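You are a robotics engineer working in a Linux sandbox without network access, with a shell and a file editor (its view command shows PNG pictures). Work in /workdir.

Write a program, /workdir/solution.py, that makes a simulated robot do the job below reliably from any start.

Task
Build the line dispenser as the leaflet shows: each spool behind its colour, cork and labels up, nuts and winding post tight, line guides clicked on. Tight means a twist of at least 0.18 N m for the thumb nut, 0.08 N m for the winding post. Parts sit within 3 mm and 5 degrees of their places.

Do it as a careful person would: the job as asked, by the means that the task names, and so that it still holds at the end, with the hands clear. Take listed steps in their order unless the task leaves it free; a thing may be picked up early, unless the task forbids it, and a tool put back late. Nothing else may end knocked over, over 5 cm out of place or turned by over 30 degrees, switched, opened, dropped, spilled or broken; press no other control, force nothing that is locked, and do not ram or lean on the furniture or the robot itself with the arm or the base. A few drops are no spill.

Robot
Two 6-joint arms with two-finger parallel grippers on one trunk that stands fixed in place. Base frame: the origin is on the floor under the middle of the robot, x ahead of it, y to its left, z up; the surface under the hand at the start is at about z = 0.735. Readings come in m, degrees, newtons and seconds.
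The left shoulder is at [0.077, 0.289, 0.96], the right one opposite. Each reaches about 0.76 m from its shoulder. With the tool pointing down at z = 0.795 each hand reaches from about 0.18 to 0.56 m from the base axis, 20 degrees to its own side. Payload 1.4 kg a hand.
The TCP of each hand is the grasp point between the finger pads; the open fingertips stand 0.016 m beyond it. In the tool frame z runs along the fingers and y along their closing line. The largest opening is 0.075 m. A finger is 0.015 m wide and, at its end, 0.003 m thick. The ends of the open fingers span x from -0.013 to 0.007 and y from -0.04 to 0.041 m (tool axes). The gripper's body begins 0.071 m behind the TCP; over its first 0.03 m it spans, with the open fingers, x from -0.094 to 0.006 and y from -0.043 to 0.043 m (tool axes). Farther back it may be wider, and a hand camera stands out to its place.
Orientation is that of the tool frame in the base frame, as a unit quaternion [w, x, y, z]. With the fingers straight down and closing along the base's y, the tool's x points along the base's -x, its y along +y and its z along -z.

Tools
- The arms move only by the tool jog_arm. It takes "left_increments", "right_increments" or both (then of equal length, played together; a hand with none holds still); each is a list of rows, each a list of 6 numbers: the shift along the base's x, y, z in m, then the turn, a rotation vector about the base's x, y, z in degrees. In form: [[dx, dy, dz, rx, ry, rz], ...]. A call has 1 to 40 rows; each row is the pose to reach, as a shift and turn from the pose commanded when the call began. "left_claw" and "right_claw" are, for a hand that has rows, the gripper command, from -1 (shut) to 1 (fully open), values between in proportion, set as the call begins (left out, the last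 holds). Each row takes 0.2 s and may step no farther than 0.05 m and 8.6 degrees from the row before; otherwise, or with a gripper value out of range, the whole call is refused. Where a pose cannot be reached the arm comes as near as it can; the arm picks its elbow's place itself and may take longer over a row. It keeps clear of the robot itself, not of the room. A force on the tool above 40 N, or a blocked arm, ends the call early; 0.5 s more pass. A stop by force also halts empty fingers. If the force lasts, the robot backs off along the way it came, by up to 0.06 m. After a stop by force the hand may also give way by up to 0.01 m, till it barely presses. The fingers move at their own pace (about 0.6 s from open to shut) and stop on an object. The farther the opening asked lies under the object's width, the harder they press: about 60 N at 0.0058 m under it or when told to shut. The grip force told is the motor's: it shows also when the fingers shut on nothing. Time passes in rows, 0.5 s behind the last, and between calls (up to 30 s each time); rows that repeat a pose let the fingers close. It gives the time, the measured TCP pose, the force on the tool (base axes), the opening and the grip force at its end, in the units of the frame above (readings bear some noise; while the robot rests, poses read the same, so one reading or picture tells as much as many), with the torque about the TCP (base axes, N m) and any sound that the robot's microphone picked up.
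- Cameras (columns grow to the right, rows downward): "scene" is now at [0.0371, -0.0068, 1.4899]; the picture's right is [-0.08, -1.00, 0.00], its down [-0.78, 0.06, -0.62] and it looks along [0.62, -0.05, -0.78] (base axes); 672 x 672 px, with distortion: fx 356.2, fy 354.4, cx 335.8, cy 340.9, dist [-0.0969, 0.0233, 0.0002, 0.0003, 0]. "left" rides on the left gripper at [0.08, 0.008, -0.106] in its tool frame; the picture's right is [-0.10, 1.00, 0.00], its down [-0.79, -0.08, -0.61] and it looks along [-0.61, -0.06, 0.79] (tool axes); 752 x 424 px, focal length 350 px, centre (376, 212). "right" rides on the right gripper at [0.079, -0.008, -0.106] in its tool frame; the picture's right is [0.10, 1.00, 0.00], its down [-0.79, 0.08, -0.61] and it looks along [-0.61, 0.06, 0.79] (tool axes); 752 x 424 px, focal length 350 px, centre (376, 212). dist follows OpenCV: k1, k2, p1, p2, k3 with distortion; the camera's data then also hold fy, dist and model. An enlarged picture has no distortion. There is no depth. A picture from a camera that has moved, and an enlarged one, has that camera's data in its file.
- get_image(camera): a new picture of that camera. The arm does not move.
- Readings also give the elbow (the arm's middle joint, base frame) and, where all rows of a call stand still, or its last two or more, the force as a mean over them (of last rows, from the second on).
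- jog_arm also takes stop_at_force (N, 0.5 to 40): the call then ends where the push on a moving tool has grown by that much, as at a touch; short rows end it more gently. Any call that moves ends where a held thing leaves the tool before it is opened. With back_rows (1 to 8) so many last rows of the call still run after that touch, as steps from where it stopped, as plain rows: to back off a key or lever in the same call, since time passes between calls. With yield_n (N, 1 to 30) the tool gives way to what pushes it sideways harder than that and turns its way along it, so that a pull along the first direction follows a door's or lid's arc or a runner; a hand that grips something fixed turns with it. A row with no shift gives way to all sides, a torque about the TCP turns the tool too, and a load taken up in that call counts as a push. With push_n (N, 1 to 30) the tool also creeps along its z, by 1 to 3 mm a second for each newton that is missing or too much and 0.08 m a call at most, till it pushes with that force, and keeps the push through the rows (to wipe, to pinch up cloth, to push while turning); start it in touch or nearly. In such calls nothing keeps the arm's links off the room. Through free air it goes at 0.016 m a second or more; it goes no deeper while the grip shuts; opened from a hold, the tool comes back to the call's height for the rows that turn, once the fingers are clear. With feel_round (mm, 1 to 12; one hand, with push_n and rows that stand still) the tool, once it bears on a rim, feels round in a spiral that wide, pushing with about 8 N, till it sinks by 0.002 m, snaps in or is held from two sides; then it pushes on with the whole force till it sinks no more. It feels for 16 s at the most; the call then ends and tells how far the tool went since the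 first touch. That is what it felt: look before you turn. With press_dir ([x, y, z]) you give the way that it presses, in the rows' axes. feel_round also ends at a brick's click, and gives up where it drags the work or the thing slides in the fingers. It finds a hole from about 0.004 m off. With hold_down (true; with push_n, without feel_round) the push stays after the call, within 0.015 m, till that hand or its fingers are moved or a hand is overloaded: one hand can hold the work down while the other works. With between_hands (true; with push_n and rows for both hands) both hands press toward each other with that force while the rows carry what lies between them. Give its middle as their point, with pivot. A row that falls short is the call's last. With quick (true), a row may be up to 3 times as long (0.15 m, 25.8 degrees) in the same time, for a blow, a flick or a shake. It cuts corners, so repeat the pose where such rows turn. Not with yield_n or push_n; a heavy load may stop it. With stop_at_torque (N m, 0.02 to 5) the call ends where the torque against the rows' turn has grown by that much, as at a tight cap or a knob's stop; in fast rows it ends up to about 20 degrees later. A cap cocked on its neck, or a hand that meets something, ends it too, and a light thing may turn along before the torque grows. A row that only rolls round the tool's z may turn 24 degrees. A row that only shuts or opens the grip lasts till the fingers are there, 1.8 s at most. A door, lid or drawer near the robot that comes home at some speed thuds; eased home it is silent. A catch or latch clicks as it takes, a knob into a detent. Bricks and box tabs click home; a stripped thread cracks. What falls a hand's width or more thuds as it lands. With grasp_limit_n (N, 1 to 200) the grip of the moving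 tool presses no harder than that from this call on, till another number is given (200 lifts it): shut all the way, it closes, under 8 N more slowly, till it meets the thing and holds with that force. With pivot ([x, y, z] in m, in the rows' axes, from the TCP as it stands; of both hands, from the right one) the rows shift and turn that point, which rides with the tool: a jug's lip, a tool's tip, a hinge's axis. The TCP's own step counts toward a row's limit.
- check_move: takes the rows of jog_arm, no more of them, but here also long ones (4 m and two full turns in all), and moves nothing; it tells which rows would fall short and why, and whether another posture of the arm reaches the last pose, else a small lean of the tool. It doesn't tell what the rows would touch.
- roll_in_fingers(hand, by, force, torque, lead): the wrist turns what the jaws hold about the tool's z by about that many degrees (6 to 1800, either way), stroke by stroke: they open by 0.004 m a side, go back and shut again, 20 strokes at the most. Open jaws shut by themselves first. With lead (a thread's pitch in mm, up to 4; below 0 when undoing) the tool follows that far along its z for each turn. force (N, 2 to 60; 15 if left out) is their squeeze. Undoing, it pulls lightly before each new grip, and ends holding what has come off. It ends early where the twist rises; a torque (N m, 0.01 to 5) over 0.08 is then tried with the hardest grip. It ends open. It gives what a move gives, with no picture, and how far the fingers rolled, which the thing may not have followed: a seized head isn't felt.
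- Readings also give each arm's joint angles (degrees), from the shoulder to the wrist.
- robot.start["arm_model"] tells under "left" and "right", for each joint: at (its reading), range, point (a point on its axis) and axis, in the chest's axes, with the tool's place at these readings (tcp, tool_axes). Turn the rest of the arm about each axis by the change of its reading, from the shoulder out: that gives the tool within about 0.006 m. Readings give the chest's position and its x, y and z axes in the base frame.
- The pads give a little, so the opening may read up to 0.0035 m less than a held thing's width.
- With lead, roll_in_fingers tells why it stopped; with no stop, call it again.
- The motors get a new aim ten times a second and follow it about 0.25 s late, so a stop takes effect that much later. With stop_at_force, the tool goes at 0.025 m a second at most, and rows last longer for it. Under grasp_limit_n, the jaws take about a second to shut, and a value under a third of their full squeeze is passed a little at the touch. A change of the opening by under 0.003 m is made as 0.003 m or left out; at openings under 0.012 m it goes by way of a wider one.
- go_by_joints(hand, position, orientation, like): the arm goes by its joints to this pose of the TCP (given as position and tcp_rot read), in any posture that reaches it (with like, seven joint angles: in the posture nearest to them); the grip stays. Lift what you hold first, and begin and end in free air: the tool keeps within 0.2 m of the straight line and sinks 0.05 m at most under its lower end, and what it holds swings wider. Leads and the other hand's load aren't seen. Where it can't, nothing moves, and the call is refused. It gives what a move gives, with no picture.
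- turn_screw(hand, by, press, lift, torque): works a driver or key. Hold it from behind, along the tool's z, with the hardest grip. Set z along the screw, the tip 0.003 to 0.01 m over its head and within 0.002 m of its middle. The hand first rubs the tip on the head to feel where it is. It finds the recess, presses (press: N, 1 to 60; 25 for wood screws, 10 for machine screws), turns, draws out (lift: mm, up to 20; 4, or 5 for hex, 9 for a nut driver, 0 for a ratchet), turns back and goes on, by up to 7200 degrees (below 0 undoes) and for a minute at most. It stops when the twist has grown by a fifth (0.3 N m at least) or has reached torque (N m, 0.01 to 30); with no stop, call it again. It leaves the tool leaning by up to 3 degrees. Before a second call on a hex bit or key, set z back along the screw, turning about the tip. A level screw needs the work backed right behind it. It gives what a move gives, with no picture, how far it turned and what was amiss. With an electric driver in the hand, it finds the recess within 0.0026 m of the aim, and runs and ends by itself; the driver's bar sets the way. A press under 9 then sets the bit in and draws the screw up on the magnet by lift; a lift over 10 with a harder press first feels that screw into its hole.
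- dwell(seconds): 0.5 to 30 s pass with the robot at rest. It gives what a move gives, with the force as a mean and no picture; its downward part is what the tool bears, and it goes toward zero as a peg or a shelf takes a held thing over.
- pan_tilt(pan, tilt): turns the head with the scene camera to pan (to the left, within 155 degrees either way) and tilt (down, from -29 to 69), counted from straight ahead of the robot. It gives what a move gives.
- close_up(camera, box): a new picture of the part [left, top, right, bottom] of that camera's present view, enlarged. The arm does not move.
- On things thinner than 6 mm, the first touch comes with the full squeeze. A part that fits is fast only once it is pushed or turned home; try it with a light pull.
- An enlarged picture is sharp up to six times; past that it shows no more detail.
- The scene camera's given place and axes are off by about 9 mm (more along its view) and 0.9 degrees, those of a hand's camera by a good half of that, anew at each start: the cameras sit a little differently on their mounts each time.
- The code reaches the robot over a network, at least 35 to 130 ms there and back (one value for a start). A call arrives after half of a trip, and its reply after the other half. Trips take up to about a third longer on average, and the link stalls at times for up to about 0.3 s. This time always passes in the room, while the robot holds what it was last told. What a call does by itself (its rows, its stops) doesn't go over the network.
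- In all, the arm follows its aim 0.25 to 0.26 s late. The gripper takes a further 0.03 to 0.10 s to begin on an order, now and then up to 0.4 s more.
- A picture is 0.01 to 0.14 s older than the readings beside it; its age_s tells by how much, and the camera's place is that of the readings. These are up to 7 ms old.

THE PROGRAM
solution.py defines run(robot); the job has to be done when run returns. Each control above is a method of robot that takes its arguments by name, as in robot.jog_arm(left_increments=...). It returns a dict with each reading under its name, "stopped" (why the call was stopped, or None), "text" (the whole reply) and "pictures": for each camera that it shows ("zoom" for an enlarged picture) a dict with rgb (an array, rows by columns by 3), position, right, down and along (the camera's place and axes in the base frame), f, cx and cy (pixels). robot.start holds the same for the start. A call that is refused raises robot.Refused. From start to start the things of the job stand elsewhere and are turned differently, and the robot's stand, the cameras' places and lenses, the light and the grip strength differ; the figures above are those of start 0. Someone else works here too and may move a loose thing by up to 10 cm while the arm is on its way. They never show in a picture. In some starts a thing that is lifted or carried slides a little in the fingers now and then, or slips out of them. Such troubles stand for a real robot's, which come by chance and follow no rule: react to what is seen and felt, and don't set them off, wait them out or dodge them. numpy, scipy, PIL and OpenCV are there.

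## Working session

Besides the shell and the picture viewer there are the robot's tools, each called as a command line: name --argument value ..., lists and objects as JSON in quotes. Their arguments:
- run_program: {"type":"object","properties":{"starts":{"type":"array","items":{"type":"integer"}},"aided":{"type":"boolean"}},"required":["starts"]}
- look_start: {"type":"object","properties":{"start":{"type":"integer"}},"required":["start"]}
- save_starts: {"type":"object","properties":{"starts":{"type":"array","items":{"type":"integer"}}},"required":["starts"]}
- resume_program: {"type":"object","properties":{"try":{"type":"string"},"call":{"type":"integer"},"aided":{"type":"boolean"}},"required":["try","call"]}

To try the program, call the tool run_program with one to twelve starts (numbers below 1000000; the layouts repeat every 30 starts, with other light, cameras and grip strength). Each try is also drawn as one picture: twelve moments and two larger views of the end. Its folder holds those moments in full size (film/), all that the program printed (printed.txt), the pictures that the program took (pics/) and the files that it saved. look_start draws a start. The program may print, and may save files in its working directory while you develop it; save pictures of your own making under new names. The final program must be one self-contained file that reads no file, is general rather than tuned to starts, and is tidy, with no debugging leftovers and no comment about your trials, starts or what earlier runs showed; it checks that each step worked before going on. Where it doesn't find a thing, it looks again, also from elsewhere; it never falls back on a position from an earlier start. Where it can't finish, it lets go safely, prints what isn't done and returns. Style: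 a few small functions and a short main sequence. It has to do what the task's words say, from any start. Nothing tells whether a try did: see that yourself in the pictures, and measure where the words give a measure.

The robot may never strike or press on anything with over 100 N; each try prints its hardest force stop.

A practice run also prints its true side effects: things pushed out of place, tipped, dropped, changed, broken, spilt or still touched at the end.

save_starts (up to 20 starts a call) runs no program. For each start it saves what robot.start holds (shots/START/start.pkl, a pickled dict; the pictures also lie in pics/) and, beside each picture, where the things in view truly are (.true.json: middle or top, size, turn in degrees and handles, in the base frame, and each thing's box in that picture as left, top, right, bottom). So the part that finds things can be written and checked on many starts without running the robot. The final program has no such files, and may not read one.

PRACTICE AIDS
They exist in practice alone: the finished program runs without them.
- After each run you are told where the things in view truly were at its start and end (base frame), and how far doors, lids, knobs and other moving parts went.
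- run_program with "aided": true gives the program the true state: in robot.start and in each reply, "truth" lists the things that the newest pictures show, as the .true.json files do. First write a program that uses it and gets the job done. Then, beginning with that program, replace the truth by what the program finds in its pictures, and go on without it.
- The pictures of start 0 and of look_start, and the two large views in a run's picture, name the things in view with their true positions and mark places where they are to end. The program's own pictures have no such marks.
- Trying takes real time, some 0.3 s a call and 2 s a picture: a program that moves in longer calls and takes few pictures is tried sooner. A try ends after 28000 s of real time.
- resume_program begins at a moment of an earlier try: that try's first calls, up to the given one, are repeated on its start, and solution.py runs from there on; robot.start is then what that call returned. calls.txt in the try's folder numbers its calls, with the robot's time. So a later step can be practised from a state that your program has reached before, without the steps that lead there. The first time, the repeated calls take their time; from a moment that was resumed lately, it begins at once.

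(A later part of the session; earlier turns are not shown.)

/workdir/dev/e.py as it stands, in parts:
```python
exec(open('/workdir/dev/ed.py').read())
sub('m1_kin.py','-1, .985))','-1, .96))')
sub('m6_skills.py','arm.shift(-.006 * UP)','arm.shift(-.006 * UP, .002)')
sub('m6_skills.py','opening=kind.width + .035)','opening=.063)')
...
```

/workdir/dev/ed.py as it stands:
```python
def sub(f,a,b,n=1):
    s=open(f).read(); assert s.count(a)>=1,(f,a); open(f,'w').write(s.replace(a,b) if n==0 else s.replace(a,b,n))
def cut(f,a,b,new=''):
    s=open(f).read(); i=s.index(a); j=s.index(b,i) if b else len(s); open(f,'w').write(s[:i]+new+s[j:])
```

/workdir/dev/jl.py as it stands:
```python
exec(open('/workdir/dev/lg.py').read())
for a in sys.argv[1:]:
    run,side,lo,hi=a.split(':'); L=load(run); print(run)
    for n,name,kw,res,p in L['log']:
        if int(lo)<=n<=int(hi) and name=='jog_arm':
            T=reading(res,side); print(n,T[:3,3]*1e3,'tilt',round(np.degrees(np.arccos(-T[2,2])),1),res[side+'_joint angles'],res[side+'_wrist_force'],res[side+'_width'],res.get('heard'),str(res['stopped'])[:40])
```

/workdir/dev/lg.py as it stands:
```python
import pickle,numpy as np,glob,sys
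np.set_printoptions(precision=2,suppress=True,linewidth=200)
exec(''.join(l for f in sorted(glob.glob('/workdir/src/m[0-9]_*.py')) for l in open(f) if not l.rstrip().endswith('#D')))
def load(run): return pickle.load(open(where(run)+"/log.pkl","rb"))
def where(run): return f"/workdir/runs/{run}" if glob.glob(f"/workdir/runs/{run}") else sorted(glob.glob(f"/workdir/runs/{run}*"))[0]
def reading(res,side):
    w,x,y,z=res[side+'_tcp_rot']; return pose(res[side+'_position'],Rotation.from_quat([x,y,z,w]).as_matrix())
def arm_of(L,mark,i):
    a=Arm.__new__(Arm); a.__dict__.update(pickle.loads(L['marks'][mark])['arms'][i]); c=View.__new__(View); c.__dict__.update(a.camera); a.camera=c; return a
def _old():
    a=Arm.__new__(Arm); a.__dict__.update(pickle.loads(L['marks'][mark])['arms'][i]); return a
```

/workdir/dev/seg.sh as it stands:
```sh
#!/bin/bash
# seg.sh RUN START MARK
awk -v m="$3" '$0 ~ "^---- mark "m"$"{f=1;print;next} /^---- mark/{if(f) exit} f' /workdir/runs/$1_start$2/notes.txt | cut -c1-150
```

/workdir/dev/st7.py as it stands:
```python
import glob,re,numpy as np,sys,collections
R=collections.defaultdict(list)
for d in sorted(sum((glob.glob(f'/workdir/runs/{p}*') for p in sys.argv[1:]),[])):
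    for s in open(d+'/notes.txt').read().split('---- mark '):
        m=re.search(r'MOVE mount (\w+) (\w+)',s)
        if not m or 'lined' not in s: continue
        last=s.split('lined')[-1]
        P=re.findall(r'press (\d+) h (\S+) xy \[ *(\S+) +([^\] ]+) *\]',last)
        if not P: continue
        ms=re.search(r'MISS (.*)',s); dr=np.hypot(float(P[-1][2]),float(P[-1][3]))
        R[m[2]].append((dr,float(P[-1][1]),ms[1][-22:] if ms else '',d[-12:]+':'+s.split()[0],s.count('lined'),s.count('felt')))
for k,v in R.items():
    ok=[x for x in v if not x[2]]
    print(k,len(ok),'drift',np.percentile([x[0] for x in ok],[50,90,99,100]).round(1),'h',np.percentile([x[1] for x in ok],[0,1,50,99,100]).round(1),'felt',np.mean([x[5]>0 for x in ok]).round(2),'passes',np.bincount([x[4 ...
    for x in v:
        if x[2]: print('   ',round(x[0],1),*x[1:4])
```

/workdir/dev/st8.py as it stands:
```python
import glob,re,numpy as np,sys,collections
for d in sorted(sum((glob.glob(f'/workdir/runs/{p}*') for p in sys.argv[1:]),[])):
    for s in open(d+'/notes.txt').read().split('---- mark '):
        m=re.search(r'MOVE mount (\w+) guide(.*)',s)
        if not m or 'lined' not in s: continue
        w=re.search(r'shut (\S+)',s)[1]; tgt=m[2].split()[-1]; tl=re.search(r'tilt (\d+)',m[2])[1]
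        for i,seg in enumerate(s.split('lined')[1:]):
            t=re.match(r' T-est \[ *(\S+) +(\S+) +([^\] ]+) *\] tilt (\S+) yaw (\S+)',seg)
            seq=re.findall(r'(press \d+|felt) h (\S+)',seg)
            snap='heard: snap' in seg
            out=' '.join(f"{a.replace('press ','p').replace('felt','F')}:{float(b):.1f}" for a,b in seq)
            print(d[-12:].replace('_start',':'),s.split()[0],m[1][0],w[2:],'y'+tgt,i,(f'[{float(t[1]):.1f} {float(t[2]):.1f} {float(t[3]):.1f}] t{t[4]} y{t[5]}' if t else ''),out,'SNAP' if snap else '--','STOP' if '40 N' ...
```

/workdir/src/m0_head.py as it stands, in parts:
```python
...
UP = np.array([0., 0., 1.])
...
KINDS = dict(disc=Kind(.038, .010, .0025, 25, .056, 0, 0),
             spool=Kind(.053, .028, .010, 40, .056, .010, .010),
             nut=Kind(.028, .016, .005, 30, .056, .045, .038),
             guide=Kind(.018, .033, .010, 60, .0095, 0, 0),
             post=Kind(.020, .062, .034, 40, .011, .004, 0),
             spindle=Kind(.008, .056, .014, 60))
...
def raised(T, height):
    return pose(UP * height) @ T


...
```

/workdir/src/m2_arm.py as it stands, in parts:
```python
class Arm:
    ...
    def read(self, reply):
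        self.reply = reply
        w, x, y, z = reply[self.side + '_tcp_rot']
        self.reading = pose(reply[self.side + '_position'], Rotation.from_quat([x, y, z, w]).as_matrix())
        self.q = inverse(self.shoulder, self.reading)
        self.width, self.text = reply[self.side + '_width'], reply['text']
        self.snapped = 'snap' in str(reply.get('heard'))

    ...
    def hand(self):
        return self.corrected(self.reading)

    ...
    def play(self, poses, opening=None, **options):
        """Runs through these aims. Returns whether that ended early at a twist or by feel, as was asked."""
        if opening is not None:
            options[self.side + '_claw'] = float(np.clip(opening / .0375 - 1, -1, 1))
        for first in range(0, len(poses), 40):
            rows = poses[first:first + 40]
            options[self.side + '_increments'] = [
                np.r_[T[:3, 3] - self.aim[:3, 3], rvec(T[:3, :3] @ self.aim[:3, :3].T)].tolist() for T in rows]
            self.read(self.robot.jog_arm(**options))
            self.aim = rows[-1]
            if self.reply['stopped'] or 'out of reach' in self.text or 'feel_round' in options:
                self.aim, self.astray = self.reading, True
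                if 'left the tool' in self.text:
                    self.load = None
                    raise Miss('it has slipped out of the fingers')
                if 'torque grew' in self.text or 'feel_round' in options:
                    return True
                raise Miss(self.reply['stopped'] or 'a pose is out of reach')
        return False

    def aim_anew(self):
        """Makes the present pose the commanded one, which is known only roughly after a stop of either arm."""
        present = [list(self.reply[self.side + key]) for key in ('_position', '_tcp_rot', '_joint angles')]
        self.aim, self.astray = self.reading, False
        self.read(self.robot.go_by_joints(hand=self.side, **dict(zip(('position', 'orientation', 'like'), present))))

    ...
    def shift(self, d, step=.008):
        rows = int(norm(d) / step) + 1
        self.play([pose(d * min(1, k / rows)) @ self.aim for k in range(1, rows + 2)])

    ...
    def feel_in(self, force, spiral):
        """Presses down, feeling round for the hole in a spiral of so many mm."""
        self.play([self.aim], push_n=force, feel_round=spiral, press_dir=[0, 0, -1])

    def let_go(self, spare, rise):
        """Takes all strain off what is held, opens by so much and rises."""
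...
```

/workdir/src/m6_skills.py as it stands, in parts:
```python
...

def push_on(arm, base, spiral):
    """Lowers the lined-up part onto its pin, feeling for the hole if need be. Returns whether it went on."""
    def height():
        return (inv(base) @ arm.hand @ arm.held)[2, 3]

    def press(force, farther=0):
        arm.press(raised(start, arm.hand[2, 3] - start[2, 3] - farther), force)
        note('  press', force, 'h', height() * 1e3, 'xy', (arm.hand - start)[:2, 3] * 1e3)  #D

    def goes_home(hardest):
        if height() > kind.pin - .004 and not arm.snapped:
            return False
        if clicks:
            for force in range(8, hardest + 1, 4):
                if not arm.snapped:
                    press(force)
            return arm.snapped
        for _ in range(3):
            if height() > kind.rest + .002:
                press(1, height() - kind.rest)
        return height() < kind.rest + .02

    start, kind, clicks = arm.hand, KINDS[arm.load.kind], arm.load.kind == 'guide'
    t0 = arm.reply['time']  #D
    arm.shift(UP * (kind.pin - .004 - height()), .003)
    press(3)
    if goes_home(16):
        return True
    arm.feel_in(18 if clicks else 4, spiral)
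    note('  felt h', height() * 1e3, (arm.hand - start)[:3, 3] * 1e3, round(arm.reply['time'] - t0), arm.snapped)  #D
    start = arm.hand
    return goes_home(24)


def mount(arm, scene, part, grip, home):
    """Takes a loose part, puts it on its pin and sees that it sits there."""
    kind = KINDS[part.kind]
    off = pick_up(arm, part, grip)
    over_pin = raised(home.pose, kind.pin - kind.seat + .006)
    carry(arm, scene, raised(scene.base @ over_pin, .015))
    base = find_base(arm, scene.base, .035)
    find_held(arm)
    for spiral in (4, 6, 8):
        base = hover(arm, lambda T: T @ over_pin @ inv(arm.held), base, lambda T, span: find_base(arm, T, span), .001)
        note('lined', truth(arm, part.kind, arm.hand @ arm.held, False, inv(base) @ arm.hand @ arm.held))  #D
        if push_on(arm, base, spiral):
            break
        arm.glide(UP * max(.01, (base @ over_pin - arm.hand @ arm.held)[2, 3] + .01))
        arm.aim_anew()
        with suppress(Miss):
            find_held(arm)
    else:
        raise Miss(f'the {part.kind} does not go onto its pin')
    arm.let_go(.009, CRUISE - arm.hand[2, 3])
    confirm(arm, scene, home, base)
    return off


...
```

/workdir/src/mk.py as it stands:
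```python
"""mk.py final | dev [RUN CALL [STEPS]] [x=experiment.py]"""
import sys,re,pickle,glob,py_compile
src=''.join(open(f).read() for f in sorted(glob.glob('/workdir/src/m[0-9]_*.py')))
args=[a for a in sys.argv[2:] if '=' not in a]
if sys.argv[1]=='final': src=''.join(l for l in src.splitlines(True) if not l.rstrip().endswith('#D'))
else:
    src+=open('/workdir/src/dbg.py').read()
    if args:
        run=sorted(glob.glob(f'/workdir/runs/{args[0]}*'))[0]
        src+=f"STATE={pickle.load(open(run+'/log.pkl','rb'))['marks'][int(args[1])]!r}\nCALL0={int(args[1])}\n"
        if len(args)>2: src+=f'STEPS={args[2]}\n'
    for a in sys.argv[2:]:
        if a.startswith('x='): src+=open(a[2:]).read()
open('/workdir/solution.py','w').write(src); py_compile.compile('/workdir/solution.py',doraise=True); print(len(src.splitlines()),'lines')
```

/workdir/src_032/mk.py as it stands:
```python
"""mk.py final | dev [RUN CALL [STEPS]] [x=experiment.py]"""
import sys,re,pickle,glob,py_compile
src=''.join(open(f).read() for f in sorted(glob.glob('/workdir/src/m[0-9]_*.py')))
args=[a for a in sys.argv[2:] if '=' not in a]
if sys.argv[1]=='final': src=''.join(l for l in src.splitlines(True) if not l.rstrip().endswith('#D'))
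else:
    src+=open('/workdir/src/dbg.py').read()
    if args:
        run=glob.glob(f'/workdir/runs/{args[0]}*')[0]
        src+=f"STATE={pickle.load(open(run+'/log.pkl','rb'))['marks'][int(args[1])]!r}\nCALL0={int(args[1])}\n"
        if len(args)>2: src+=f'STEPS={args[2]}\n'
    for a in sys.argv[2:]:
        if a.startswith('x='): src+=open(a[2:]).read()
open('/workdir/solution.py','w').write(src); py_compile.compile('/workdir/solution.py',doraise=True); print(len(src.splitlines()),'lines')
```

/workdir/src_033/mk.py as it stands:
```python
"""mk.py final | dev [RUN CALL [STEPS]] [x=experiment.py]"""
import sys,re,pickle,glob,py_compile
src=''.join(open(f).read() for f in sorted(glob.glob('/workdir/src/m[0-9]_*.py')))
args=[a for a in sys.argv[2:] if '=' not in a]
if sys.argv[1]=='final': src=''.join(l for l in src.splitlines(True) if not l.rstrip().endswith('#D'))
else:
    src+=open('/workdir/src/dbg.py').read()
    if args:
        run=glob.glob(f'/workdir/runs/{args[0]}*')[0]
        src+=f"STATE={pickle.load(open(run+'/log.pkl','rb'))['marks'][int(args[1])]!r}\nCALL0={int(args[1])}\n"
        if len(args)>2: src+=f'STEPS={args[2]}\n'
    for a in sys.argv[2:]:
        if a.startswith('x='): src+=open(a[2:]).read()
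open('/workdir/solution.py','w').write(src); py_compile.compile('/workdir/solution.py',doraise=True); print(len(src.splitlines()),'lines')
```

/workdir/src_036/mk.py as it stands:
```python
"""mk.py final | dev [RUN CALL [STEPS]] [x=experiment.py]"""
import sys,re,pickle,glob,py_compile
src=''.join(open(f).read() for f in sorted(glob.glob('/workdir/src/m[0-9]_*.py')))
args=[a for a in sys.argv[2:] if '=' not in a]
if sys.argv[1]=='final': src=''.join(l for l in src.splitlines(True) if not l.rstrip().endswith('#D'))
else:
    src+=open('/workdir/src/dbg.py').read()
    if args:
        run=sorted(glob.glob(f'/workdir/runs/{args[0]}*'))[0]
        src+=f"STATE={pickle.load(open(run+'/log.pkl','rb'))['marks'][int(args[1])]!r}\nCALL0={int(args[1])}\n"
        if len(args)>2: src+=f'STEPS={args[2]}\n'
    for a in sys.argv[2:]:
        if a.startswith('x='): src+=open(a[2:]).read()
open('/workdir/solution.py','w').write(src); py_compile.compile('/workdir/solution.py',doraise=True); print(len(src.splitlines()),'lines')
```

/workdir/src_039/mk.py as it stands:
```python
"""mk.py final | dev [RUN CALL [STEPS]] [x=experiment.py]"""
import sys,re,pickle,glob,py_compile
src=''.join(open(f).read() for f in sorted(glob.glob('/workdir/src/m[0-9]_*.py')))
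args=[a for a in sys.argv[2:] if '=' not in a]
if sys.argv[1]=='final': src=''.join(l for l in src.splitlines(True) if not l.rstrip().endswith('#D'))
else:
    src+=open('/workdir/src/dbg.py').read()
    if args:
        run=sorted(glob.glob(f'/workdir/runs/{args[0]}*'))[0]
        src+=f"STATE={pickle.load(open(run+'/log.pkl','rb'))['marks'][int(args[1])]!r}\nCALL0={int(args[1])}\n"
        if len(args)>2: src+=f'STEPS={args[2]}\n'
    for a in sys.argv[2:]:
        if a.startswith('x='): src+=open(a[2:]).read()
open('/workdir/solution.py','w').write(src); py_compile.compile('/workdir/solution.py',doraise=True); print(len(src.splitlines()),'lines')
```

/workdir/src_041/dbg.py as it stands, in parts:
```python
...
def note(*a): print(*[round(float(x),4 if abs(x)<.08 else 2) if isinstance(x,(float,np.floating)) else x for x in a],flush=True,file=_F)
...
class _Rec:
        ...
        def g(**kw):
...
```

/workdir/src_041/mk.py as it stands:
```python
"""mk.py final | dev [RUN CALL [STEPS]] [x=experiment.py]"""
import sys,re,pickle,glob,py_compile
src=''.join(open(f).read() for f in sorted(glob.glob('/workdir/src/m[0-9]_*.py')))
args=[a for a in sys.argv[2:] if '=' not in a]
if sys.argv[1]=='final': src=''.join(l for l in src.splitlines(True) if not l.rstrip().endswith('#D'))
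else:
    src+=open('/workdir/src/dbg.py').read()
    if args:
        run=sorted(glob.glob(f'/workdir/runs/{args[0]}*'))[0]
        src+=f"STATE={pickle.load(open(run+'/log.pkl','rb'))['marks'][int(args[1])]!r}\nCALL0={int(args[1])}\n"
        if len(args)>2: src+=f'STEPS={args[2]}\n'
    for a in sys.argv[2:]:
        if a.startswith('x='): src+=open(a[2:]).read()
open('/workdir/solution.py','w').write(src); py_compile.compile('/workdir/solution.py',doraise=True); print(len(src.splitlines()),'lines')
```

```bash
cd /workdir; python -c "
import numpy as np
np.set_printoptions(precision=1,suppress=True,linewidth=200)
R=np.load('/tmp/g.npy'); R[:,4]*=1e3
R=R[np.argsort(R[:,2])]
for r in R: print('ex %5.1f ey %5.1f ez %5.1f  hest %4.1f htrue %4.1f w%2.0f %s %d'%(r[0],r[1],r[2],r[3],r[3]-r[2],r[4],'L' if r[5] else 'R',r[6]), 'TOP' if r[3]-r[2]>5.5 else '')
" | awk '{printf "%-72s", $0; if (NR%2==0) print ""}'
```

```text
ex   2.4 ey  -0.5 ez  -6.1  hest  2.2 htrue  8.3 w13 R 311 TOP          ex   2.7 ey  -0.7 ez  -5.7  hest  2.4 htrue  8.1 w13 R 311 TOP          
ex   2.1 ey  -0.2 ez  -5.5  hest  3.2 htrue  8.7 w13 R 311 TOP          ex  -1.2 ey  -0.1 ez  -5.2  hest  2.7 htrue  7.9 w13 R 320 TOP          
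ex   2.5 ey  -1.1 ez  -5.2  hest  3.7 htrue  8.9 w13 R 311 TOP          ex   0.9 ey  -0.3 ez  -3.6  hest  3.8 htrue  7.4 w13 R 7 TOP            
ex   2.2 ey   1.0 ez  -3.3  hest  5.2 htrue  8.6 w17 L 316 TOP          ex   0.9 ey  -0.0 ez  -3.2  hest  3.9 htrue  7.1 w13 R 311 TOP          
ex   3.7 ey  -0.7 ez  -3.0  hest  5.5 htrue  8.4 w13 R 423 TOP          ex   1.6 ey  -0.1 ez  -2.9  hest  3.5 htrue  6.5 w13 R 311 TOP          
ex   1.3 ey   0.1 ez  -2.9  hest  4.6 htrue  7.5 w13 R 322 TOP          ex   0.3 ey   1.5 ez  -2.7  hest  5.9 htrue  8.6 w17 L 316 TOP          
ex   2.1 ey   0.7 ez  -2.4  hest -0.7 htrue  1.7 w17 R 358              ex   1.4 ey   0.3 ez  -2.3  hest  4.4 htrue  6.7 w14 L 358 TOP          
ex   2.3 ey   1.2 ez  -2.1  hest  7.5 htrue  9.6 w17 L 8 TOP            ex  -0.8 ey  -0.2 ez  -1.9  hest  6.5 htrue  8.4 w13 R 305 TOP          
ex   3.1 ey   1.3 ez  -1.8  hest  7.0 htrue  8.8 w17 L 8 TOP            ex   2.3 ey  -0.1 ez  -1.8  hest  4.8 htrue  6.6 w13 R 423 TOP          
ex   0.9 ey   0.7 ez  -1.8  hest -0.6 htrue  1.2 w17 R 8                ex   1.9 ey   0.6 ez  -1.8  hest  4.8 htrue  6.5 w17 L 316 TOP          
ex   0.8 ey  -1.6 ez  -1.7  hest  4.7 htrue  6.4 w13 R 311 TOP          ex   1.3 ey  -0.1 ez  -1.6  hest  5.6 htrue  7.2 w13 R 4 TOP            
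ex   0.9 ey  -0.1 ez  -1.6  hest  5.2 htrue  6.8 w13 R 309 TOP          ex   1.3 ey  -0.8 ez  -1.6  hest  6.4 htrue  8.0 w13 R 305 TOP          
ex   1.5 ey   0.7 ez  -1.6  hest  6.4 htrue  7.9 w13 L 17 TOP           ex   0.9 ey  -1.4 ez  -1.6  hest  0.9 htrue  2.5 w13 R 329              
ex   1.6 ey  -2.0 ez  -1.6  hest  4.8 htrue  6.4 w13 R 7 TOP            ex   0.5 ey   0.6 ez  -1.5  hest  5.0 htrue  6.5 w13 R 325 TOP          
ex   0.7 ey   0.0 ez  -1.5  hest  5.7 htrue  7.2 w13 L 1 TOP            ex   0.3 ey  -2.3 ez  -1.4  hest  0.7 htrue  2.1 w14 R 358              
ex   2.2 ey  -0.4 ez  -1.4  hest  5.8 htrue  7.2 w13 R 423 TOP          ex   1.7 ey  -1.1 ez  -1.3  hest  6.1 htrue  7.4 w13 R 423 TOP          
ex   1.3 ey  -0.5 ez  -1.3  hest  1.4 htrue  2.7 w13 R 7                ex   0.4 ey  -0.8 ez  -1.2  hest  0.3 htrue  1.5 w13 R 325              
ex   0.3 ey  -0.4 ez  -1.1  hest  6.4 htrue  7.5 w13 R 320 TOP          ex  -0.0 ey  -0.1 ez  -1.0  hest  6.2 htrue  7.2 w13 R 309 TOP          
ex   1.5 ey   0.5 ez  -0.9  hest -0.3 htrue  0.6 w17 R 19               ex   1.0 ey   0.5 ez  -0.9  hest  1.7 htrue  2.6 w17 L 327              
ex   0.1 ey  -0.5 ez  -0.9  hest  0.3 htrue  1.2 w13 L 17               ex   1.1 ey  -0.4 ez  -0.8  hest  2.8 htrue  3.6 w13 R 310              
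ex   1.3 ey  -0.6 ez  -0.7  hest  7.9 htrue  8.6 w13 R 309 TOP          ex  -0.2 ey  -1.8 ez  -0.7  hest  5.5 htrue  6.2 w13 R 305 TOP          
ex   1.1 ey   0.7 ez  -0.6  hest  6.2 htrue  6.8 w14 R 310 TOP          ex  -0.1 ey  -0.3 ez  -0.5  hest  2.5 htrue  3.1 w13 R 326              
ex  -0.8 ey   0.4 ez  -0.5  hest  0.9 htrue  1.4 w13 R 303              ex  -0.2 ey  -0.8 ez  -0.5  hest  1.2 htrue  1.7 w14 R 329              
ex   2.1 ey   0.8 ez  -0.5  hest  1.0 htrue  1.4 w17 R 21               ex   0.3 ey  -0.2 ez  -0.4  hest  0.3 htrue  0.8 w13 R 336              
ex  -0.2 ey  -0.1 ez  -0.4  hest  5.8 htrue  6.2 w17 R 8 TOP            ex   0.3 ey  -0.4 ez  -0.2  hest  0.8 htrue  1.0 w17 R 19               
ex  -0.8 ey  -0.9 ez  -0.2  hest  6.4 htrue  6.6 w13 R 17 TOP           ex   0.3 ey  -0.8 ez  -0.2  hest  5.9 htrue  6.1 w13 R 326 TOP          
ex   0.4 ey  -0.8 ez  -0.1  hest  1.4 htrue  1.5 w13 R 329              ex   0.5 ey  -0.8 ez  -0.1  hest  0.8 htrue  0.9 w13 R 24               
ex   0.8 ey  -0.2 ez  -0.0  hest  1.0 htrue  1.0 w17 R 327              ex  -0.3 ey   0.6 ez  -0.0  hest  7.3 htrue  7.3 w17 R 334 TOP          
ex   1.3 ey   2.3 ez   0.0  hest  8.0 htrue  7.9 w13 L 1 TOP            ex   0.1 ey   0.3 ez   0.1  hest  2.3 htrue  2.2 w17 R 21               
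ex  -0.3 ey   0.3 ez   0.1  hest  6.9 htrue  6.8 w13 R 300 TOP          ex   0.8 ey  -0.7 ez   0.1  hest  1.3 htrue  1.2 w17 R 322              
ex   0.7 ey  -0.6 ez   0.1  hest  7.8 htrue  7.7 w13 R 24 TOP           ex   1.0 ey  -0.2 ez   0.2  hest  0.2 htrue  0.0 w17 R 19               
ex   1.3 ey  -0.6 ez   0.3  hest  0.8 htrue  0.5 w13 R 24               ex  -0.1 ey  -0.8 ez   0.3  hest  0.9 htrue  0.6 w13 R 320              
ex  -0.1 ey  -0.4 ez   0.3  hest  1.2 htrue  0.9 w13 R 336              ex   0.1 ey  -0.1 ez   0.4  hest  7.6 htrue  7.2 w17 R 334 TOP          
ex   0.8 ey   0.3 ez   0.4  hest  1.4 htrue  1.0 w18 R 343              ex   0.2 ey   0.3 ez   0.5  hest  7.8 htrue  7.2 w13 R 310 TOP          
ex   0.8 ey   0.4 ez   0.7  hest  1.2 htrue  0.5 w17 R 21               ex   0.1 ey   0.5 ez   0.8  hest  6.7 htrue  5.9 w13 R 300 TOP          
ex  -0.5 ey  -0.3 ez   0.8  hest  3.1 htrue  2.3 w17 R 320              ex   0.5 ey   0.2 ez   0.8  hest  1.1 htrue  0.3 w18 R 318              
ex   1.2 ey  -0.6 ez   0.9  hest  2.2 htrue  1.3 w17 R 322              ex   0.3 ey   0.7 ez   1.0  hest  1.7 htrue  0.7 w13 L 1                
ex  -1.1 ey  -1.6 ez   1.1  hest  9.1 htrue  8.0 w13 R 336 TOP          ex  -0.1 ey  -0.1 ez   1.1  hest  2.0 htrue  0.9 w13 R 325              
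ex  -0.4 ey   0.0 ez   1.2  hest  2.3 htrue  1.1 w17 R 4                ex  -0.5 ey   0.4 ez   1.2  hest  2.6 htrue  1.4 w17 R 318              
ex  -0.8 ey   0.3 ez   1.3  hest  2.4 htrue  1.1 w17 R 318              ex   0.4 ey  -0.1 ez   1.3  hest  7.7 htrue  6.3 w13 R 326 TOP          
ex   0.2 ey  -0.4 ez   1.6  hest  1.4 htrue -0.2 w17 R 4                ex   0.1 ey  -0.6 ez   1.7  hest  9.8 htrue  8.1 w13 R 305 TOP          
ex   1.4 ey  -0.6 ez   1.7  hest  5.3 htrue  3.6 w13 R 303              ex   0.4 ey   0.2 ez   1.8  hest  2.0 htrue  0.2 w17 R 327              
ex   0.8 ey   0.4 ez   2.0  hest  2.6 htrue  0.6 w17 R 334              ex  -1.1 ey   0.4 ez   2.0  hest  2.9 htrue  0.9 w13 R 303              
ex  -0.8 ey  -0.0 ez   2.3  hest  8.5 htrue  6.2 w13 R 300 TOP          ex   0.6 ey   0.2 ez   2.8  hest  3.5 htrue  0.7 w17 R 343              
ex   0.0 ey  -0.6 ez   3.7  hest  9.8 htrue  6.1 w18 R 343 TOP          
```

```bash
cd /workdir; bash dev/seg.sh 043 430 339 | cut -c1-170 | head -50; python dev/st7.py 043 040
```

```text
---- mark 339
SCENE -0.59 [375.   0.] -80.0 8 of 8 offset [-2.05  0.96  0.  ] t=574.1 call=342 pics=111
MOVE mount left spool brown [375. 338.] 7 tilt 0 spool brown [68. 28.] -56
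spool score 0.91 88 moved [-3.43  2.41 -3.58] [ 0.66  0.53 -0.05]
spool score 0.91 84 moved [-0.28  0.15  0.16] [ 0.8  -0.04 -0.48]
  off [ 0.86  0.16 -0.86] [0.02 0.09 0.3 ]
  creep [ 0.86  0.16 32.14]
  creep [ 0.16 -0.34 -0.56]
  creep [ 0.16 -0.34 -0.56]
  creep [ 0.16 -0.34 -0.56]
shut 0.051 [ 1.06 -0.12  1.55]
base 179 [370.21 -13.39] -77.71 lean [0.69 3.17] sag -6.08
spool score 0.56 66 moved [-1.47  0.46 -3.4 ] [-0.43  0.25  0.  ]
  face spool 0.24 0.83
held [-3.83 -1.37 27.84] w 0.0509 
base 169 [371.12 -12.87] -77.32 lean [0.83 3.69] sag -8.34
  off [-2.6  -0.42 -9.1 ] [ 0.97  0.88 -0.27]
base 171 [371.24 -13.29] -77.22 lean [0.84 4.04] sag -9.51
  off [-0.62  2.82 -5.24] [ 0.75  0.78 -0.07]
base 178 [370.61 -12.37] -77.13 lean [0.82 4.03] sag -9.2
  off [-0.88 -0.27 -1.72] [0.25 0.17 0.08]
lined 
  press 3 h 49.7 xy [-0.51  0.32]
  press 1 h 45.19 xy [2.93 1.95]
  press 1 h 42.14 xy [6.34 4.92]
  press 1 h 24.52 xy [ 9.66 10.18]
base 244 [369.33 -14.13] -77.49 lean [0.69 3.93] sag -6.93
spool score 0.0675 66 moved [-1.26  0.96 -0.81] [0.69 0.12 0.06]
base 252 [369.85 -13.31] -77.56 lean [0.58 4.01] sag -6.87
spool score 0.0561 60 moved [0.71 0.32 1.64] [-0.24 -0.16 -0.  ]
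base 241 [371.51 -11.7 ] -77.3 lean [0.61 3.8 ] sag -6.26
spool score -0.0117 48 moved [ 0.2   1.31 11.23] [-0.21  0.52 -0.04]
base 246 [369.46 -12.69] -77.16 lean [0.62 4.04] sag -8.74
spool score 0.1 50 moved [-0.59 -0.48 -1.01] [ 0.33 -0.36 -0.03]
MISS the spool is not on its pin
disc 66 drift [1.  1.9 3.1 3.4] h [-2.4 -2.1  0.2 57.  57.9] felt 0.09 passes [ 0 65  1]
spool 64 drift [1.2 2.1 3.5 3.6] h [ 4.4  5.3  9.8 55.6 56.1] felt 0.08 passes [ 0 62  2]
    0.8 54.43 es not go onto its pin 040_start336:345
    14.0 24.52 pool is not on its pin 043_start430:339
nut 63 drift [1.1 2.2 2.6 2.7] h [42.8 43.7 45.9 58.7 63.1] felt 0.13 passes [ 0 60  3]
guide 61 drift [1.8 2.8 4.  4.5] h [-6.6 -6.  -1.5  9.4  9.8] felt 0.31 passes [ 0 60  1]
    2.4 -5.36 a pose is out of reach 040_start320:930
    4.1 -6.1 s now the measured one 040_start320:1005
    1.0 7.44 es not go onto its pin 043_start423:879
    0.9 6.44 es not go onto its pin 043_start423:955
    3.4 -1.51 s now the measured one 043_start427:811
    5.2 -3.0 s now the measured one 043_start427:912
    2.5 -4.23 s now the measured one 043_start430:1195
post 21 drift [1.  1.6 1.9 1.9] h [ 1.6  1.7  3.  10.5 11.1] felt 0.24 passes [ 0 18  3]
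```

```bash
cd /workdir; python dev/st8.py 043 | cut -c1-170 | grep -v "SNAP $"; python dev/st8.py 043 | grep -c "SNAP $";  for a in "043 427 811" "043 427 912" "043 430 1195" "040 320 1005" "039 300 858" "040 326 877"; do bash dev/seg.sh $a | grep -A14 lined | grep -E "felt|!!" | cut -c1-140; echo; done
```

```text
043:421 786 l 0133 y-180 0  p3:8.0 F:7.8 -- 
043:423 879 r 0133 y180 0  p3:7.6 F:7.1 -- 
043:423 879 r 0133 y180 1  p3:7.5 F:7.1 -- 
043:423 879 r 0133 y180 2  p3:7.4 F:6.9 -- 
043:423 955 r 0133 y180 0  p3:6.3 F:6.0 -- 
043:423 955 r 0133 y180 1  p3:6.3 F:5.7 -- 
043:423 955 r 0133 y180 2  p3:6.4 F:5.7 -- 
043:427 811 r 0132 y180 0  p3:5.6 F:5.0 p8:3.1 p12:2.3 p16:-1.5 -- STOP
043:427 912 r 0132 y180 0  p3:6.2 F:5.5 p8:3.9 p12:3.2 p16:0.1 p20:-3.0 -- STOP
043:430 1195 r 0133 y180 0  p3:6.7 F:-0.4 p8:-4.2 SNAP STOP
29
  felt h 5.02 [ 1.6 -1.2 -9.9] 20 False
  !! 838 stopped in row 5 (right hand): the arm was blocked; the commanded pose is now the measured one

  felt h 5.45 [ 0.9 -2.3 -8.5] 20 False
  !! 942 stopped in row 4 (right hand): the arm was blocked; the commanded pose is now the measured one

  felt h -0.43 [  1.49  -0.02 -13.11] 21 False
  !! 1220 heard: snap
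  !! 1222 stopped in row 1 (right hand): the force on the tool passed its limit at 40 N (the readings are from after the stop); the commande

  felt h 1.84 [ -3.9   -3.91 -12.3 ] 24 False
  !! 1035 stopped in row 3 (right hand): the arm was blocked; the commanded pose is now the measured one

  felt h -0.26 [  2.01  -0.6  -14.9 ] 22 False
  !! 881 heard: snap
  !! 883 stopped in row 1 (right hand): the force on the tool passed its limit at 40 N (the readings are from after the stop); the commanded

  felt h 1.18 [  1.4   -2.42 -13.7 ] 20 False
  !! 900 heard: snap
```

```bash
cd /workdir; python dev/jl.py 043_start430:right:1217:1228 039_start300:right:878:887 040_start326:right:897:905| cut -c1-200; bash dev/seg.sh 043 430 1195 | tail -12 | cut -c1-250; grep -h "felt" runs/04[03]*/notes.txt | awk '{print $(NF-1)}' | sort -n | uniq -c | tr '\n' ';'
```

```text
043_start430
1217 [330.4 102.4 785.5] tilt 4.4 [59.5, 61.4, 0.0, 55.9, 58.5, 89.3, -44.7] [0.5, -0.4, 2.1] 0.0132 None None
1218 [329.1 101.6 782. ] tilt 4.0 [59.6, 61.6, 0.0, 56.1, 58.3, 89.4, -44.7] [1.1, -0.1, 3.7] 0.0132 None None
1219 [330.9 100.6 774.9] tilt 5.1 [59.7, 60.9, 0.0, 59.4, 54.7, 90.2, -44.8] [-1.1, -0.3, 9.5] 0.0132 None None
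1220 [328.6 101.6 771.1] tilt 4.5 [59.9, 61.9, 0.0, 58.3, 55.4, 89.9, -44.7] [-1.1, -3.1, 17.8] 0.0132 snap None
1221 [330.5 101.  773.6] tilt 4.5 [59.7, 61.6, 0.0, 58.2, 55.6, 90.1, -44.8] [-1.1, -2.9, 7.6] 0.0132 None None
1222 [329.2  98.6 766.4] tilt 3.7 [59.8, 62.6, 0.0, 58.2, 55.6, 90.3, -44.8] [0.2, -0.1, 3.0] 0.0223 None stopped in row 1 (right hand): the force
1223 [329.2  98.7 766.6] tilt 3.8 [59.8, 62.5, 0.0, 58.2, 55.6, 90.4, -44.8] [-0.5, 0.5, 0.8] 0.0223 None None
1224 [324.6  98.9 766.9] tilt 3.3 [60.1, 62.5, 0.0, 58.1, 56.1, 89.9, -44.6] [-1.0, 1.3, 0.9] 0.0422 None None
1225 [324.8  99.3 797.3] tilt 3.4 [60.1, 60.0, 0.0, 56.0, 60.7, 89.8, -44.6] [-0.1, 0.2, -2.6] 0.0423 None None
1226 [321.9  96.1 835.5] tilt 1.8 [60.2, 59.0, 0.0, 49.2, 70.1, 89.9, -44.7] [0.0, -0.1, -2.1] 0.0423 None None
1228 [ 170.8 -497.2  950.3] tilt 4.6 [-60.5, -4.3, 0.0, 114.8, 64.9, 89.9, -1.3] [1.2, -1.7, 0.4] 0.075 None None
039_start300
878 [301.   54.9 783.2] tilt 0.4 [60.5, 50.9, 0.0, 76.9, 52.5, 89.8, -53.5] [0.5, -0.7, 2.4] 0.0132 None None
879 [300.6  54.6 781.7] tilt 0.4 [60.5, 51.0, 0.0, 77.2, 52.2, 89.9, -53.5] [0.6, 1.3, 5.8] 0.0132 None None
880 [302.5  53.2 774.5] tilt 1.3 [60.4, 50.2, 0.0, 80.5, 48.1, 90.3, -53.8] [-2.3, 0.0, 8.5] 0.0132 None None
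881 [301.3  53.6 771.6] tilt 0.5 [60.5, 51.1, 0.0, 79.5, 49.0, 90.1, -53.8] [-2.2, -1.8, 19.9] 0.0132 snap None
882 [302.3  53.8 773.3] tilt 0.3 [60.4, 51.3, 0.0, 78.7, 49.7, 90.2, -53.8] [-2.4, -3.6, 9.9] 0.0132 None None
883 [301.3  51.5 766.2] tilt 0.6 [60.4, 52.3, 0.0, 78.6, 49.7, 90.2, -53.8] [-1.0, 0.2, 2.3] 0.0222 None stopped in row 1 (right hand): the force
884 [301.2  51.5 766.4] tilt 0.6 [60.4, 52.3, 0.0, 78.6, 49.7, 90.2, -53.8] [-0.2, -0.2, 0.2] 0.0222 None None
885 [297.3  49.9 767.3] tilt 1.4 [60.7, 52.2, 0.0, 78.7, 50.5, 89.9, -53.6] [-0.6, 0.7, 1.0] 0.0422 None None
886 [297.5  50.8 800.3] tilt 1.1 [60.6, 48.8, 0.0, 76.7, 55.6, 89.9, -53.7] [-0.7, 0.3, -1.6] 0.0422 None None
887 [295.6  45.3 840.1] tilt 2.6 [60.6, 45.9, 0.0, 72.7, 64.0, 89.9, -53.8] [0.6, -1.1, -2.2] 0.0422 None None
040_start326
897 [324.   -4.3 778.1] tilt 2.9 [52.4, 42.9, 0.0, 92.7, 42.3, 88.0, -51.8] [0.4, -0.4, 2.2] 0.0132 None None
898 [323.6  -4.3 777.6] tilt 2.8 [52.4, 43.0, 0.0, 92.7, 42.3, 88.0, -51.9] [0.1, -0.5, 5.3] 0.0132 None None
899 [325.   -6.6 771.1] tilt 3.7 [52.2, 42.6, 0.0, 95.1, 39.1, 88.2, -51.9] [-0.7, -2.4, 8.0] 0.0132 None None
900 [321.4  -7.1 764.7] tilt 2.9 [52.4, 43.7, 0.0, 94.8, 39.4, 88.0, -51.5] [-1.6, -1.2, 29.0] 0.0132 snap None
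901 [324.2  -5.7 769.5] tilt 3.3 [52.3, 43.2, 0.0, 94.4, 39.7, 88.2, -51.6] [-1.5, 0.2, 12.3] 0.0132 None None
902 [322.4  -8.  762.8] tilt 2.4 [52.4, 44.3, 0.0, 94.4, 39.5, 88.4, -51.5] [0.7, 0.5, 8.4] 0.0224 None None
903 [321.7 -11.7 773.1] tilt 1.8 [52.3, 42.9, 0.0, 94.3, 41.7, 88.7, -51.8] [1.6, 2.9, -2.8] 0.0224 None None
904 [312.1 -25.2 818.1] tilt 2.8 [52.4, 38.1, 0.0, 91.6, 52.9, 89.0, -52.1] [-0.2, -0.1, -1.3] 0.0223 None None
base 114 [377.22  19.23] -76.04 lean [-0.74  4.32] sag -7.31
base 105 [375.37  20.93] -75.72 lean [-0.74  4.26] sag -6.25
  off [ 1.96 -1.94  0.79] [-0.23 -0.29 -0.53]
base 106 [375.35  21.31] -75.73 lean [-0.74  4.27] sag -6.05
  off [-0.73 -0.92 -2.81] [-0.55  0.24  0.04]
lined 
  press 3 h 6.67 xy [-0.3   0.99]
  felt h -0.43 [  1.49  -0.02 -13.11] 21 False
  !! 1220 heard: snap
  press 8 h -4.23 xy [-2.3   1.01]
  !! 1222 stopped in row 1 (right hand): the force on the tool passed its limit at 40 N (the readings are from after the stop); the commanded pose is 
MISS stopped in row 1 (right hand): the force on the tool passed its limit at 40 N (the readings are from after the stop); the commanded pose is now t
      5 6;      1 7;      1 8;      2 9;      3 10;      2 11;      2 12;      2 13;      1 14;      3 16;      1 17;      4 18;      2 19;     23 20;      3 21;      1 23;      1 24;
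```

```bash
cd /workdir/src; cp -r . ../src_045; python - <<'E'
exec(open('/workdir/dev/ed.py').read())
cut('m6_skills.py','def push_on(','def mount(','''def push_on(arm, base, spiral):
    """Lowers the lined-up part onto its pin, feeling for the hole if need be. Returns whether it went on."""
    def height():
        return (inv(base) @ arm.hand @ arm.held)[2, 3]

    def in_line():
        return norm((arm.hand - start)[:2, 3]) < .006

    def press(force, farther=0):
        arm.press(raised(start, arm.hand[2, 3] - start[2, 3] - farther), force)
        note('  press', force, 'h', height() * 1e3, 'xy', (arm.hand - start)[:2, 3] * 1e3)  #D

    def goes_home(hardest):
        if height() > kind.pin - .004 and not arm.snapped:
            return False
        if clicks:
            for force in range(8, hardest + 1, 4):
                if not arm.snapped and in_line():
                    press(force)
            return arm.snapped
        for _ in range(3):
            if height() > kind.rest + .002 and in_line():
                press(1, height() - kind.rest)
        return height() < kind.rest + .02 and in_line()

    start, kind, clicks = arm.hand, KINDS[arm.load.kind], arm.load.kind == 'guide'
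    t0 = arm.reply['time']  #D
    arm.shift(UP * (kind.pin - .004 - height()), .003)
    press(3)
    if goes_home(16):
        return True
    if not in_line():
        return False
    before, found = height(), arm.feel_in(18 if clicks else 4, spiral)
    note('  felt h', height() * 1e3, (arm.hand - start)[:3, 3] * 1e3, round(arm.reply['time'] - t0), arm.snapped, found)  #D
    if clicks and not found and height() < before - .003:       # it sank just as the time ran out
        found = arm.feel_in(18, spiral)
        note('  felt h', height() * 1e3, (arm.hand - start)[:3, 3] * 1e3, round(arm.reply['time'] - t0), arm.snapped, found)  #D
    start = arm.hand
    return (found or not clicks) and goes_home(24)


''')
sub('m6_skills.py','''    for spiral in (4, 6, 8):
''','''    for spiral, along in ((4, .0007), (5, .002), (7, -.004)):
        if part.kind == 'guide':            # its place along the pads cannot be seen, so several are tried
            arm.held[0, 3] += along
''')
sub('m2_arm.py','''mm."""
        self.play([self.aim], push_n=force, feel_round=spiral, press_dir=[0, 0, -1])
''','''mm. Returns whether it found it."""
        self.play([self.aim], push_n=force, feel_round=spiral, press_dir=[0, 0, -1])
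        return bool(self.reply['stopped'])
''')
sub('m2_arm.py',"if 'torque grew' in self.text or 'feel_round' in options:","if 'torque grew' in self.text or 'feel_round' in options or self.snapped:")
sub('m2_arm.py',"Returns whether that ended early at a twist or by feel, as was asked.","Returns whether that ended early as was meant: at a twist, a click or by feel.")
E
grep -h "stopped in row" ../runs/04[0-5]*/notes.txt | sed -E 's/.*hand\): //' | cut -c1-110 | sort | uniq -c | sort -rn | head; python mk.py dev 043_start423 879 1
```

```text
     43 it sank and bears again, or is held from two sides; the commanded pose is now the measured one
     42 the arm was blocked; the commanded pose is now the measured one
     18 the force on the tool passed its limit at 40 N (the readings are from after the stop); the commanded pose is n
      8 the held thing left the tool; the commanded pose is now the measured one
      6 the arm was blocked (hand on something outside); the commanded pose is now the measured one
1872 lines
```

resume_program --try "043_start423" --call 879 --aided true

```text
start 423: the program ran to its end; ended at 1656 s after 41 calls; force stops 0; side effects: none; picture: runs/046_start423/film.png
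truly, at the start (base frame, m): dispenser base middle [0.46, 0.026, 0.769], turned -114.0 degrees; brake disc middle [0.252, 0.252, 0.74], turned 2.0 degrees; suture spool middle [0.538, 0.291, 0.749], turned -95.0 degrees; brake disc middle [0.66, 0.205, 0.74], turned -21.0 degrees; suture spool middle [0.619, 0.28, 0.749], turned -95.0 degrees; brake disc middle [0.618, 0.067, 0.74], turned 47.0 degrees; suture spool middle [0.447, 0.253, 0.749], turned -56.0 degrees; thumb nut middle [0.492, -0.294, 0.747], turned 11.0 degrees; line guide middle [0.404, -0.311, 0.755], turned -71.0 degrees; thumb nut middle [0.506, -0.363, 0.747], turned 11.0 degrees; line guide middle [0.414, -0.362, 0.755], turned -91.0 degrees; thumb nut middle [0.519, -0.432, 0.747], turned 11.0 degrees; line guide middle [0.424, -0.413, 0.755], turned -74.0 degrees; winding post middle [0.438, -0.462, 0.77], turned 11.0 degrees; fittings tray middle [0.457, -0.377, 0.74], turned -79.0 degrees
truly, at the end (base frame, m): dispenser base middle [0.337, 0.021, 0.769], turned -72.0 degrees; suture spool middle [0.335, 0.118, 0.771], turned -102.0 degrees; suture spool middle [0.36, 0.042, 0.771], turned -128.0 degrees; suture spool middle [0.385, -0.034, 0.771], turned -89.0 degrees; thumb nut middle [0.335, 0.117, 0.793], turned 41.0 degrees; line guide middle [0.286, 0.101, 0.763], turned -72.0 degrees; thumb nut middle [0.36, 0.041, 0.793], turned 121.0 degrees; line guide middle [0.311, 0.025, 0.763], turned -72.0 degrees; thumb nut middle [0.385, -0.035, 0.793], turned -17.0 degrees; line guide middle [0.336, -0.051, 0.763], turned 108.0 degrees; winding post middle [0.438, -0.462, 0.77], turned 11.0 degrees; fittings tray middle [0.457, -0.377, 0.74], turned -79.0 degrees
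```

```bash
cd /workdir; grep -nE "lined|press|felt|!!|MISS" runs/046_start423/notes.txt | cut -c1-150; cd src; python mk.py dev
```

```text
17:lined T-est [ 2.4   0.27 -0.09] tilt 1 yaw 0.0
18:  press 3 h 6.79 xy [-0.6  0.1]
19:  felt h -0.48 [  0.71  -1.2  -16.09] 20 False False
20:  felt h -0.66 [  0.92  -1.59 -16.29] 37 False False
25:lined T-est [0.33 1.26 1.01] tilt 1 yaw 0.0
26:  press 3 h 2.5 xy [-1.01 -0.7 ]
27:  press 8 h -0.5 xy [-1.8 -0.4]
28:  press 12 h -1.2 xy [-1.61 -0.2 ]
29:  !! 912 heard: snap
30:  press 16 h -2.5 xy [-2.01 -0.2 ]
1869 lines
```

```bash
cd /workdir/src; python - <<'E'
exec(open('/workdir/dev/ed.py').read())
cut('m6_skills.py','    before, found = height()','def mount(','''    arm.feel_in(18 if clicks else 4, spiral)
    note('  felt h', height() * 1e3, (arm.hand - start)[:3, 3] * 1e3, round(arm.reply['time'] - t0), arm.snapped, arm.reply[arm.side + '_wrist_force'])  #D
    start = arm.hand
    return goes_home(24)


''')
sub('m2_arm.py','''mm. Returns whether it found it."""''','''mm."""''')
sub('m2_arm.py',"""        return bool(self.reply['stopped'])
""","""        if not self.reply['stopped']:       # its time has run out, and it still presses
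            self.aim_anew()
""")
E
python mk.py dev 043_start423 879 1
```

```text
1870 lines
```

resume_program --try "043_start423" --call 879 --aided true

```text
start 423: the program ran to its end; ended at 1632 s after 37 calls; force stops 0; side effects: none; picture: runs/047_start423/film.png
truly, at the start (base frame, m): dispenser base middle [0.46, 0.026, 0.769], turned -114.0 degrees; brake disc middle [0.252, 0.252, 0.74], turned 2.0 degrees; suture spool middle [0.538, 0.291, 0.749], turned -95.0 degrees; brake disc middle [0.66, 0.205, 0.74], turned -21.0 degrees; suture spool middle [0.619, 0.28, 0.749], turned -95.0 degrees; brake disc middle [0.618, 0.067, 0.74], turned 47.0 degrees; suture spool middle [0.447, 0.253, 0.749], turned -56.0 degrees; thumb nut middle [0.492, -0.294, 0.747], turned 11.0 degrees; line guide middle [0.404, -0.311, 0.755], turned -71.0 degrees; thumb nut middle [0.506, -0.363, 0.747], turned 11.0 degrees; line guide middle [0.414, -0.362, 0.755], turned -91.0 degrees; thumb nut middle [0.519, -0.432, 0.747], turned 11.0 degrees; line guide middle [0.424, -0.413, 0.755], turned -74.0 degrees; winding post middle [0.438, -0.462, 0.77], turned 11.0 degrees; fittings tray middle [0.457, -0.377, 0.74], turned -79.0 degrees
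truly, at the end (base frame, m): dispenser base middle [0.337, 0.021, 0.769], turned -72.0 degrees; suture spool middle [0.335, 0.118, 0.771], turned -102.0 degrees; suture spool middle [0.36, 0.042, 0.771], turned -128.0 degrees; suture spool middle [0.385, -0.034, 0.771], turned -89.0 degrees; thumb nut middle [0.335, 0.117, 0.793], turned 41.0 degrees; line guide middle [0.286, 0.101, 0.763], turned -72.0 degrees; thumb nut middle [0.36, 0.041, 0.793], turned 121.0 degrees; line guide middle [0.311, 0.025, 0.763], turned -72.0 degrees; thumb nut middle [0.385, -0.035, 0.793], turned -17.0 degrees; line guide middle [0.336, -0.051, 0.763], turned 108.0 degrees; winding post middle [0.438, -0.462, 0.77], turned 11.0 degrees; fittings tray middle [0.457, -0.377, 0.74], turned -79.0 degrees
```

```bash
cd /workdir; grep -nE "lined|press|felt|!!|MISS|REFUSED" runs/047_start423/notes.txt | cut -c1-150; python dev/jl.py 047_start423:right:898:912 | cut -c1-170
```

```text
15:lined T-est [ 3.04  0.75 -0.32] tilt 1 yaw 0.0
16:  press 3 h 8.2 xy [-0.51  0.1 ]
17:  felt h 8.63 [ 0.4 -1.2 -8.2] 20 False [-0.3, 0.6, 2.4]
20:lined T-est [0.84 0.87 0.44] tilt 1 yaw 0.0
21:  press 3 h 0.96 xy [-0.7  0.6]
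22:  press 8 h -0.14 xy [-1.41  1.3 ]
23:  press 12 h -0.65 xy [-1.71  1.2 ]
24:  !! 908 heard: snap
25:  press 16 h -2.05 xy [-1.61  0.9 ]
047_start423
898 [336.6 -55.9 779.7] tilt 0.8 [47.1, 38.5, 0.0, 100.7, 41.2, 89.3, -61.1] [-2.1, -0.6, 8.6] 0.0133 None None
900 [337.2 -55.6 796.2] tilt 0.8 [47.0, 36.5, 0.0, 99.7, 43.9, 89.3, -61.1] [-0.7, -0.8, -2.0] 0.0133 None None
902 [335.4 -52.7 787. ] tilt 1.6 [47.6, 38.8, 0.0, 98.3, 44.4, 89.3, -60.8] [0.8, 0.2, 1.5] 0.0133 None None
904 [335.8 -52.  778.3] tilt 1.5 [47.6, 39.9, 0.0, 98.7, 42.8, 89.3, -60.7] [0.4, 0.0, 1.6] 0.0133 None None
905 [334.7 -52.1 772.9] tilt 1.3 [47.7, 40.4, 0.0, 99.4, 41.5, 89.4, -60.7] [0.3, -0.5, 1.9] 0.0133 None None
906 [334.  -51.4 771.8] tilt 1.3 [48.1, 40.6, 0.0, 99.4, 41.4, 89.9, -60.4] [-0.8, -1.6, 10.2] 0.0133 None None
907 [333.7 -51.5 771.3] tilt 1.4 [48.1, 40.6, 0.0, 99.4, 41.3, 89.8, -60.3] [-0.1, 0.6, 14.5] 0.0133 None None
908 [333.8 -51.8 769.9] tilt 1.4 [48.0, 40.8, 0.0, 99.5, 41.1, 89.8, -60.3] [0.4, 1.2, 18.2] 0.0133 snap None
909 [335.3 -52.2 771.6] tilt 1.3 [47.9, 40.6, 0.0, 99.4, 41.3, 90.0, -60.3] [-1.6, 0.0, 1.7] 0.0133 None None
910 [334.9 -51.9 771.7] tilt 1.4 [48.0, 40.6, 0.0, 99.4, 41.3, 90.0, -60.3] [-0.5, -1.7, -0.3] 0.0224 None None
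911 [336.4 -50.6 804.7] tilt 0.8 [48.0, 36.7, 0.0, 97.3, 46.9, 90.1, -60.4] [0.6, -1.0, -2.0] 0.0224 None None
912 [334.8 -52.8 843.3] tilt 1.8 [48.0, 33.2, 0.0, 93.4, 55.2, 90.1, -60.4] [0.1, -0.6, -1.5] 0.0224 None None
```

```bash
cd /workdir/src; python mk.py dev
```

```text
1867 lines
```

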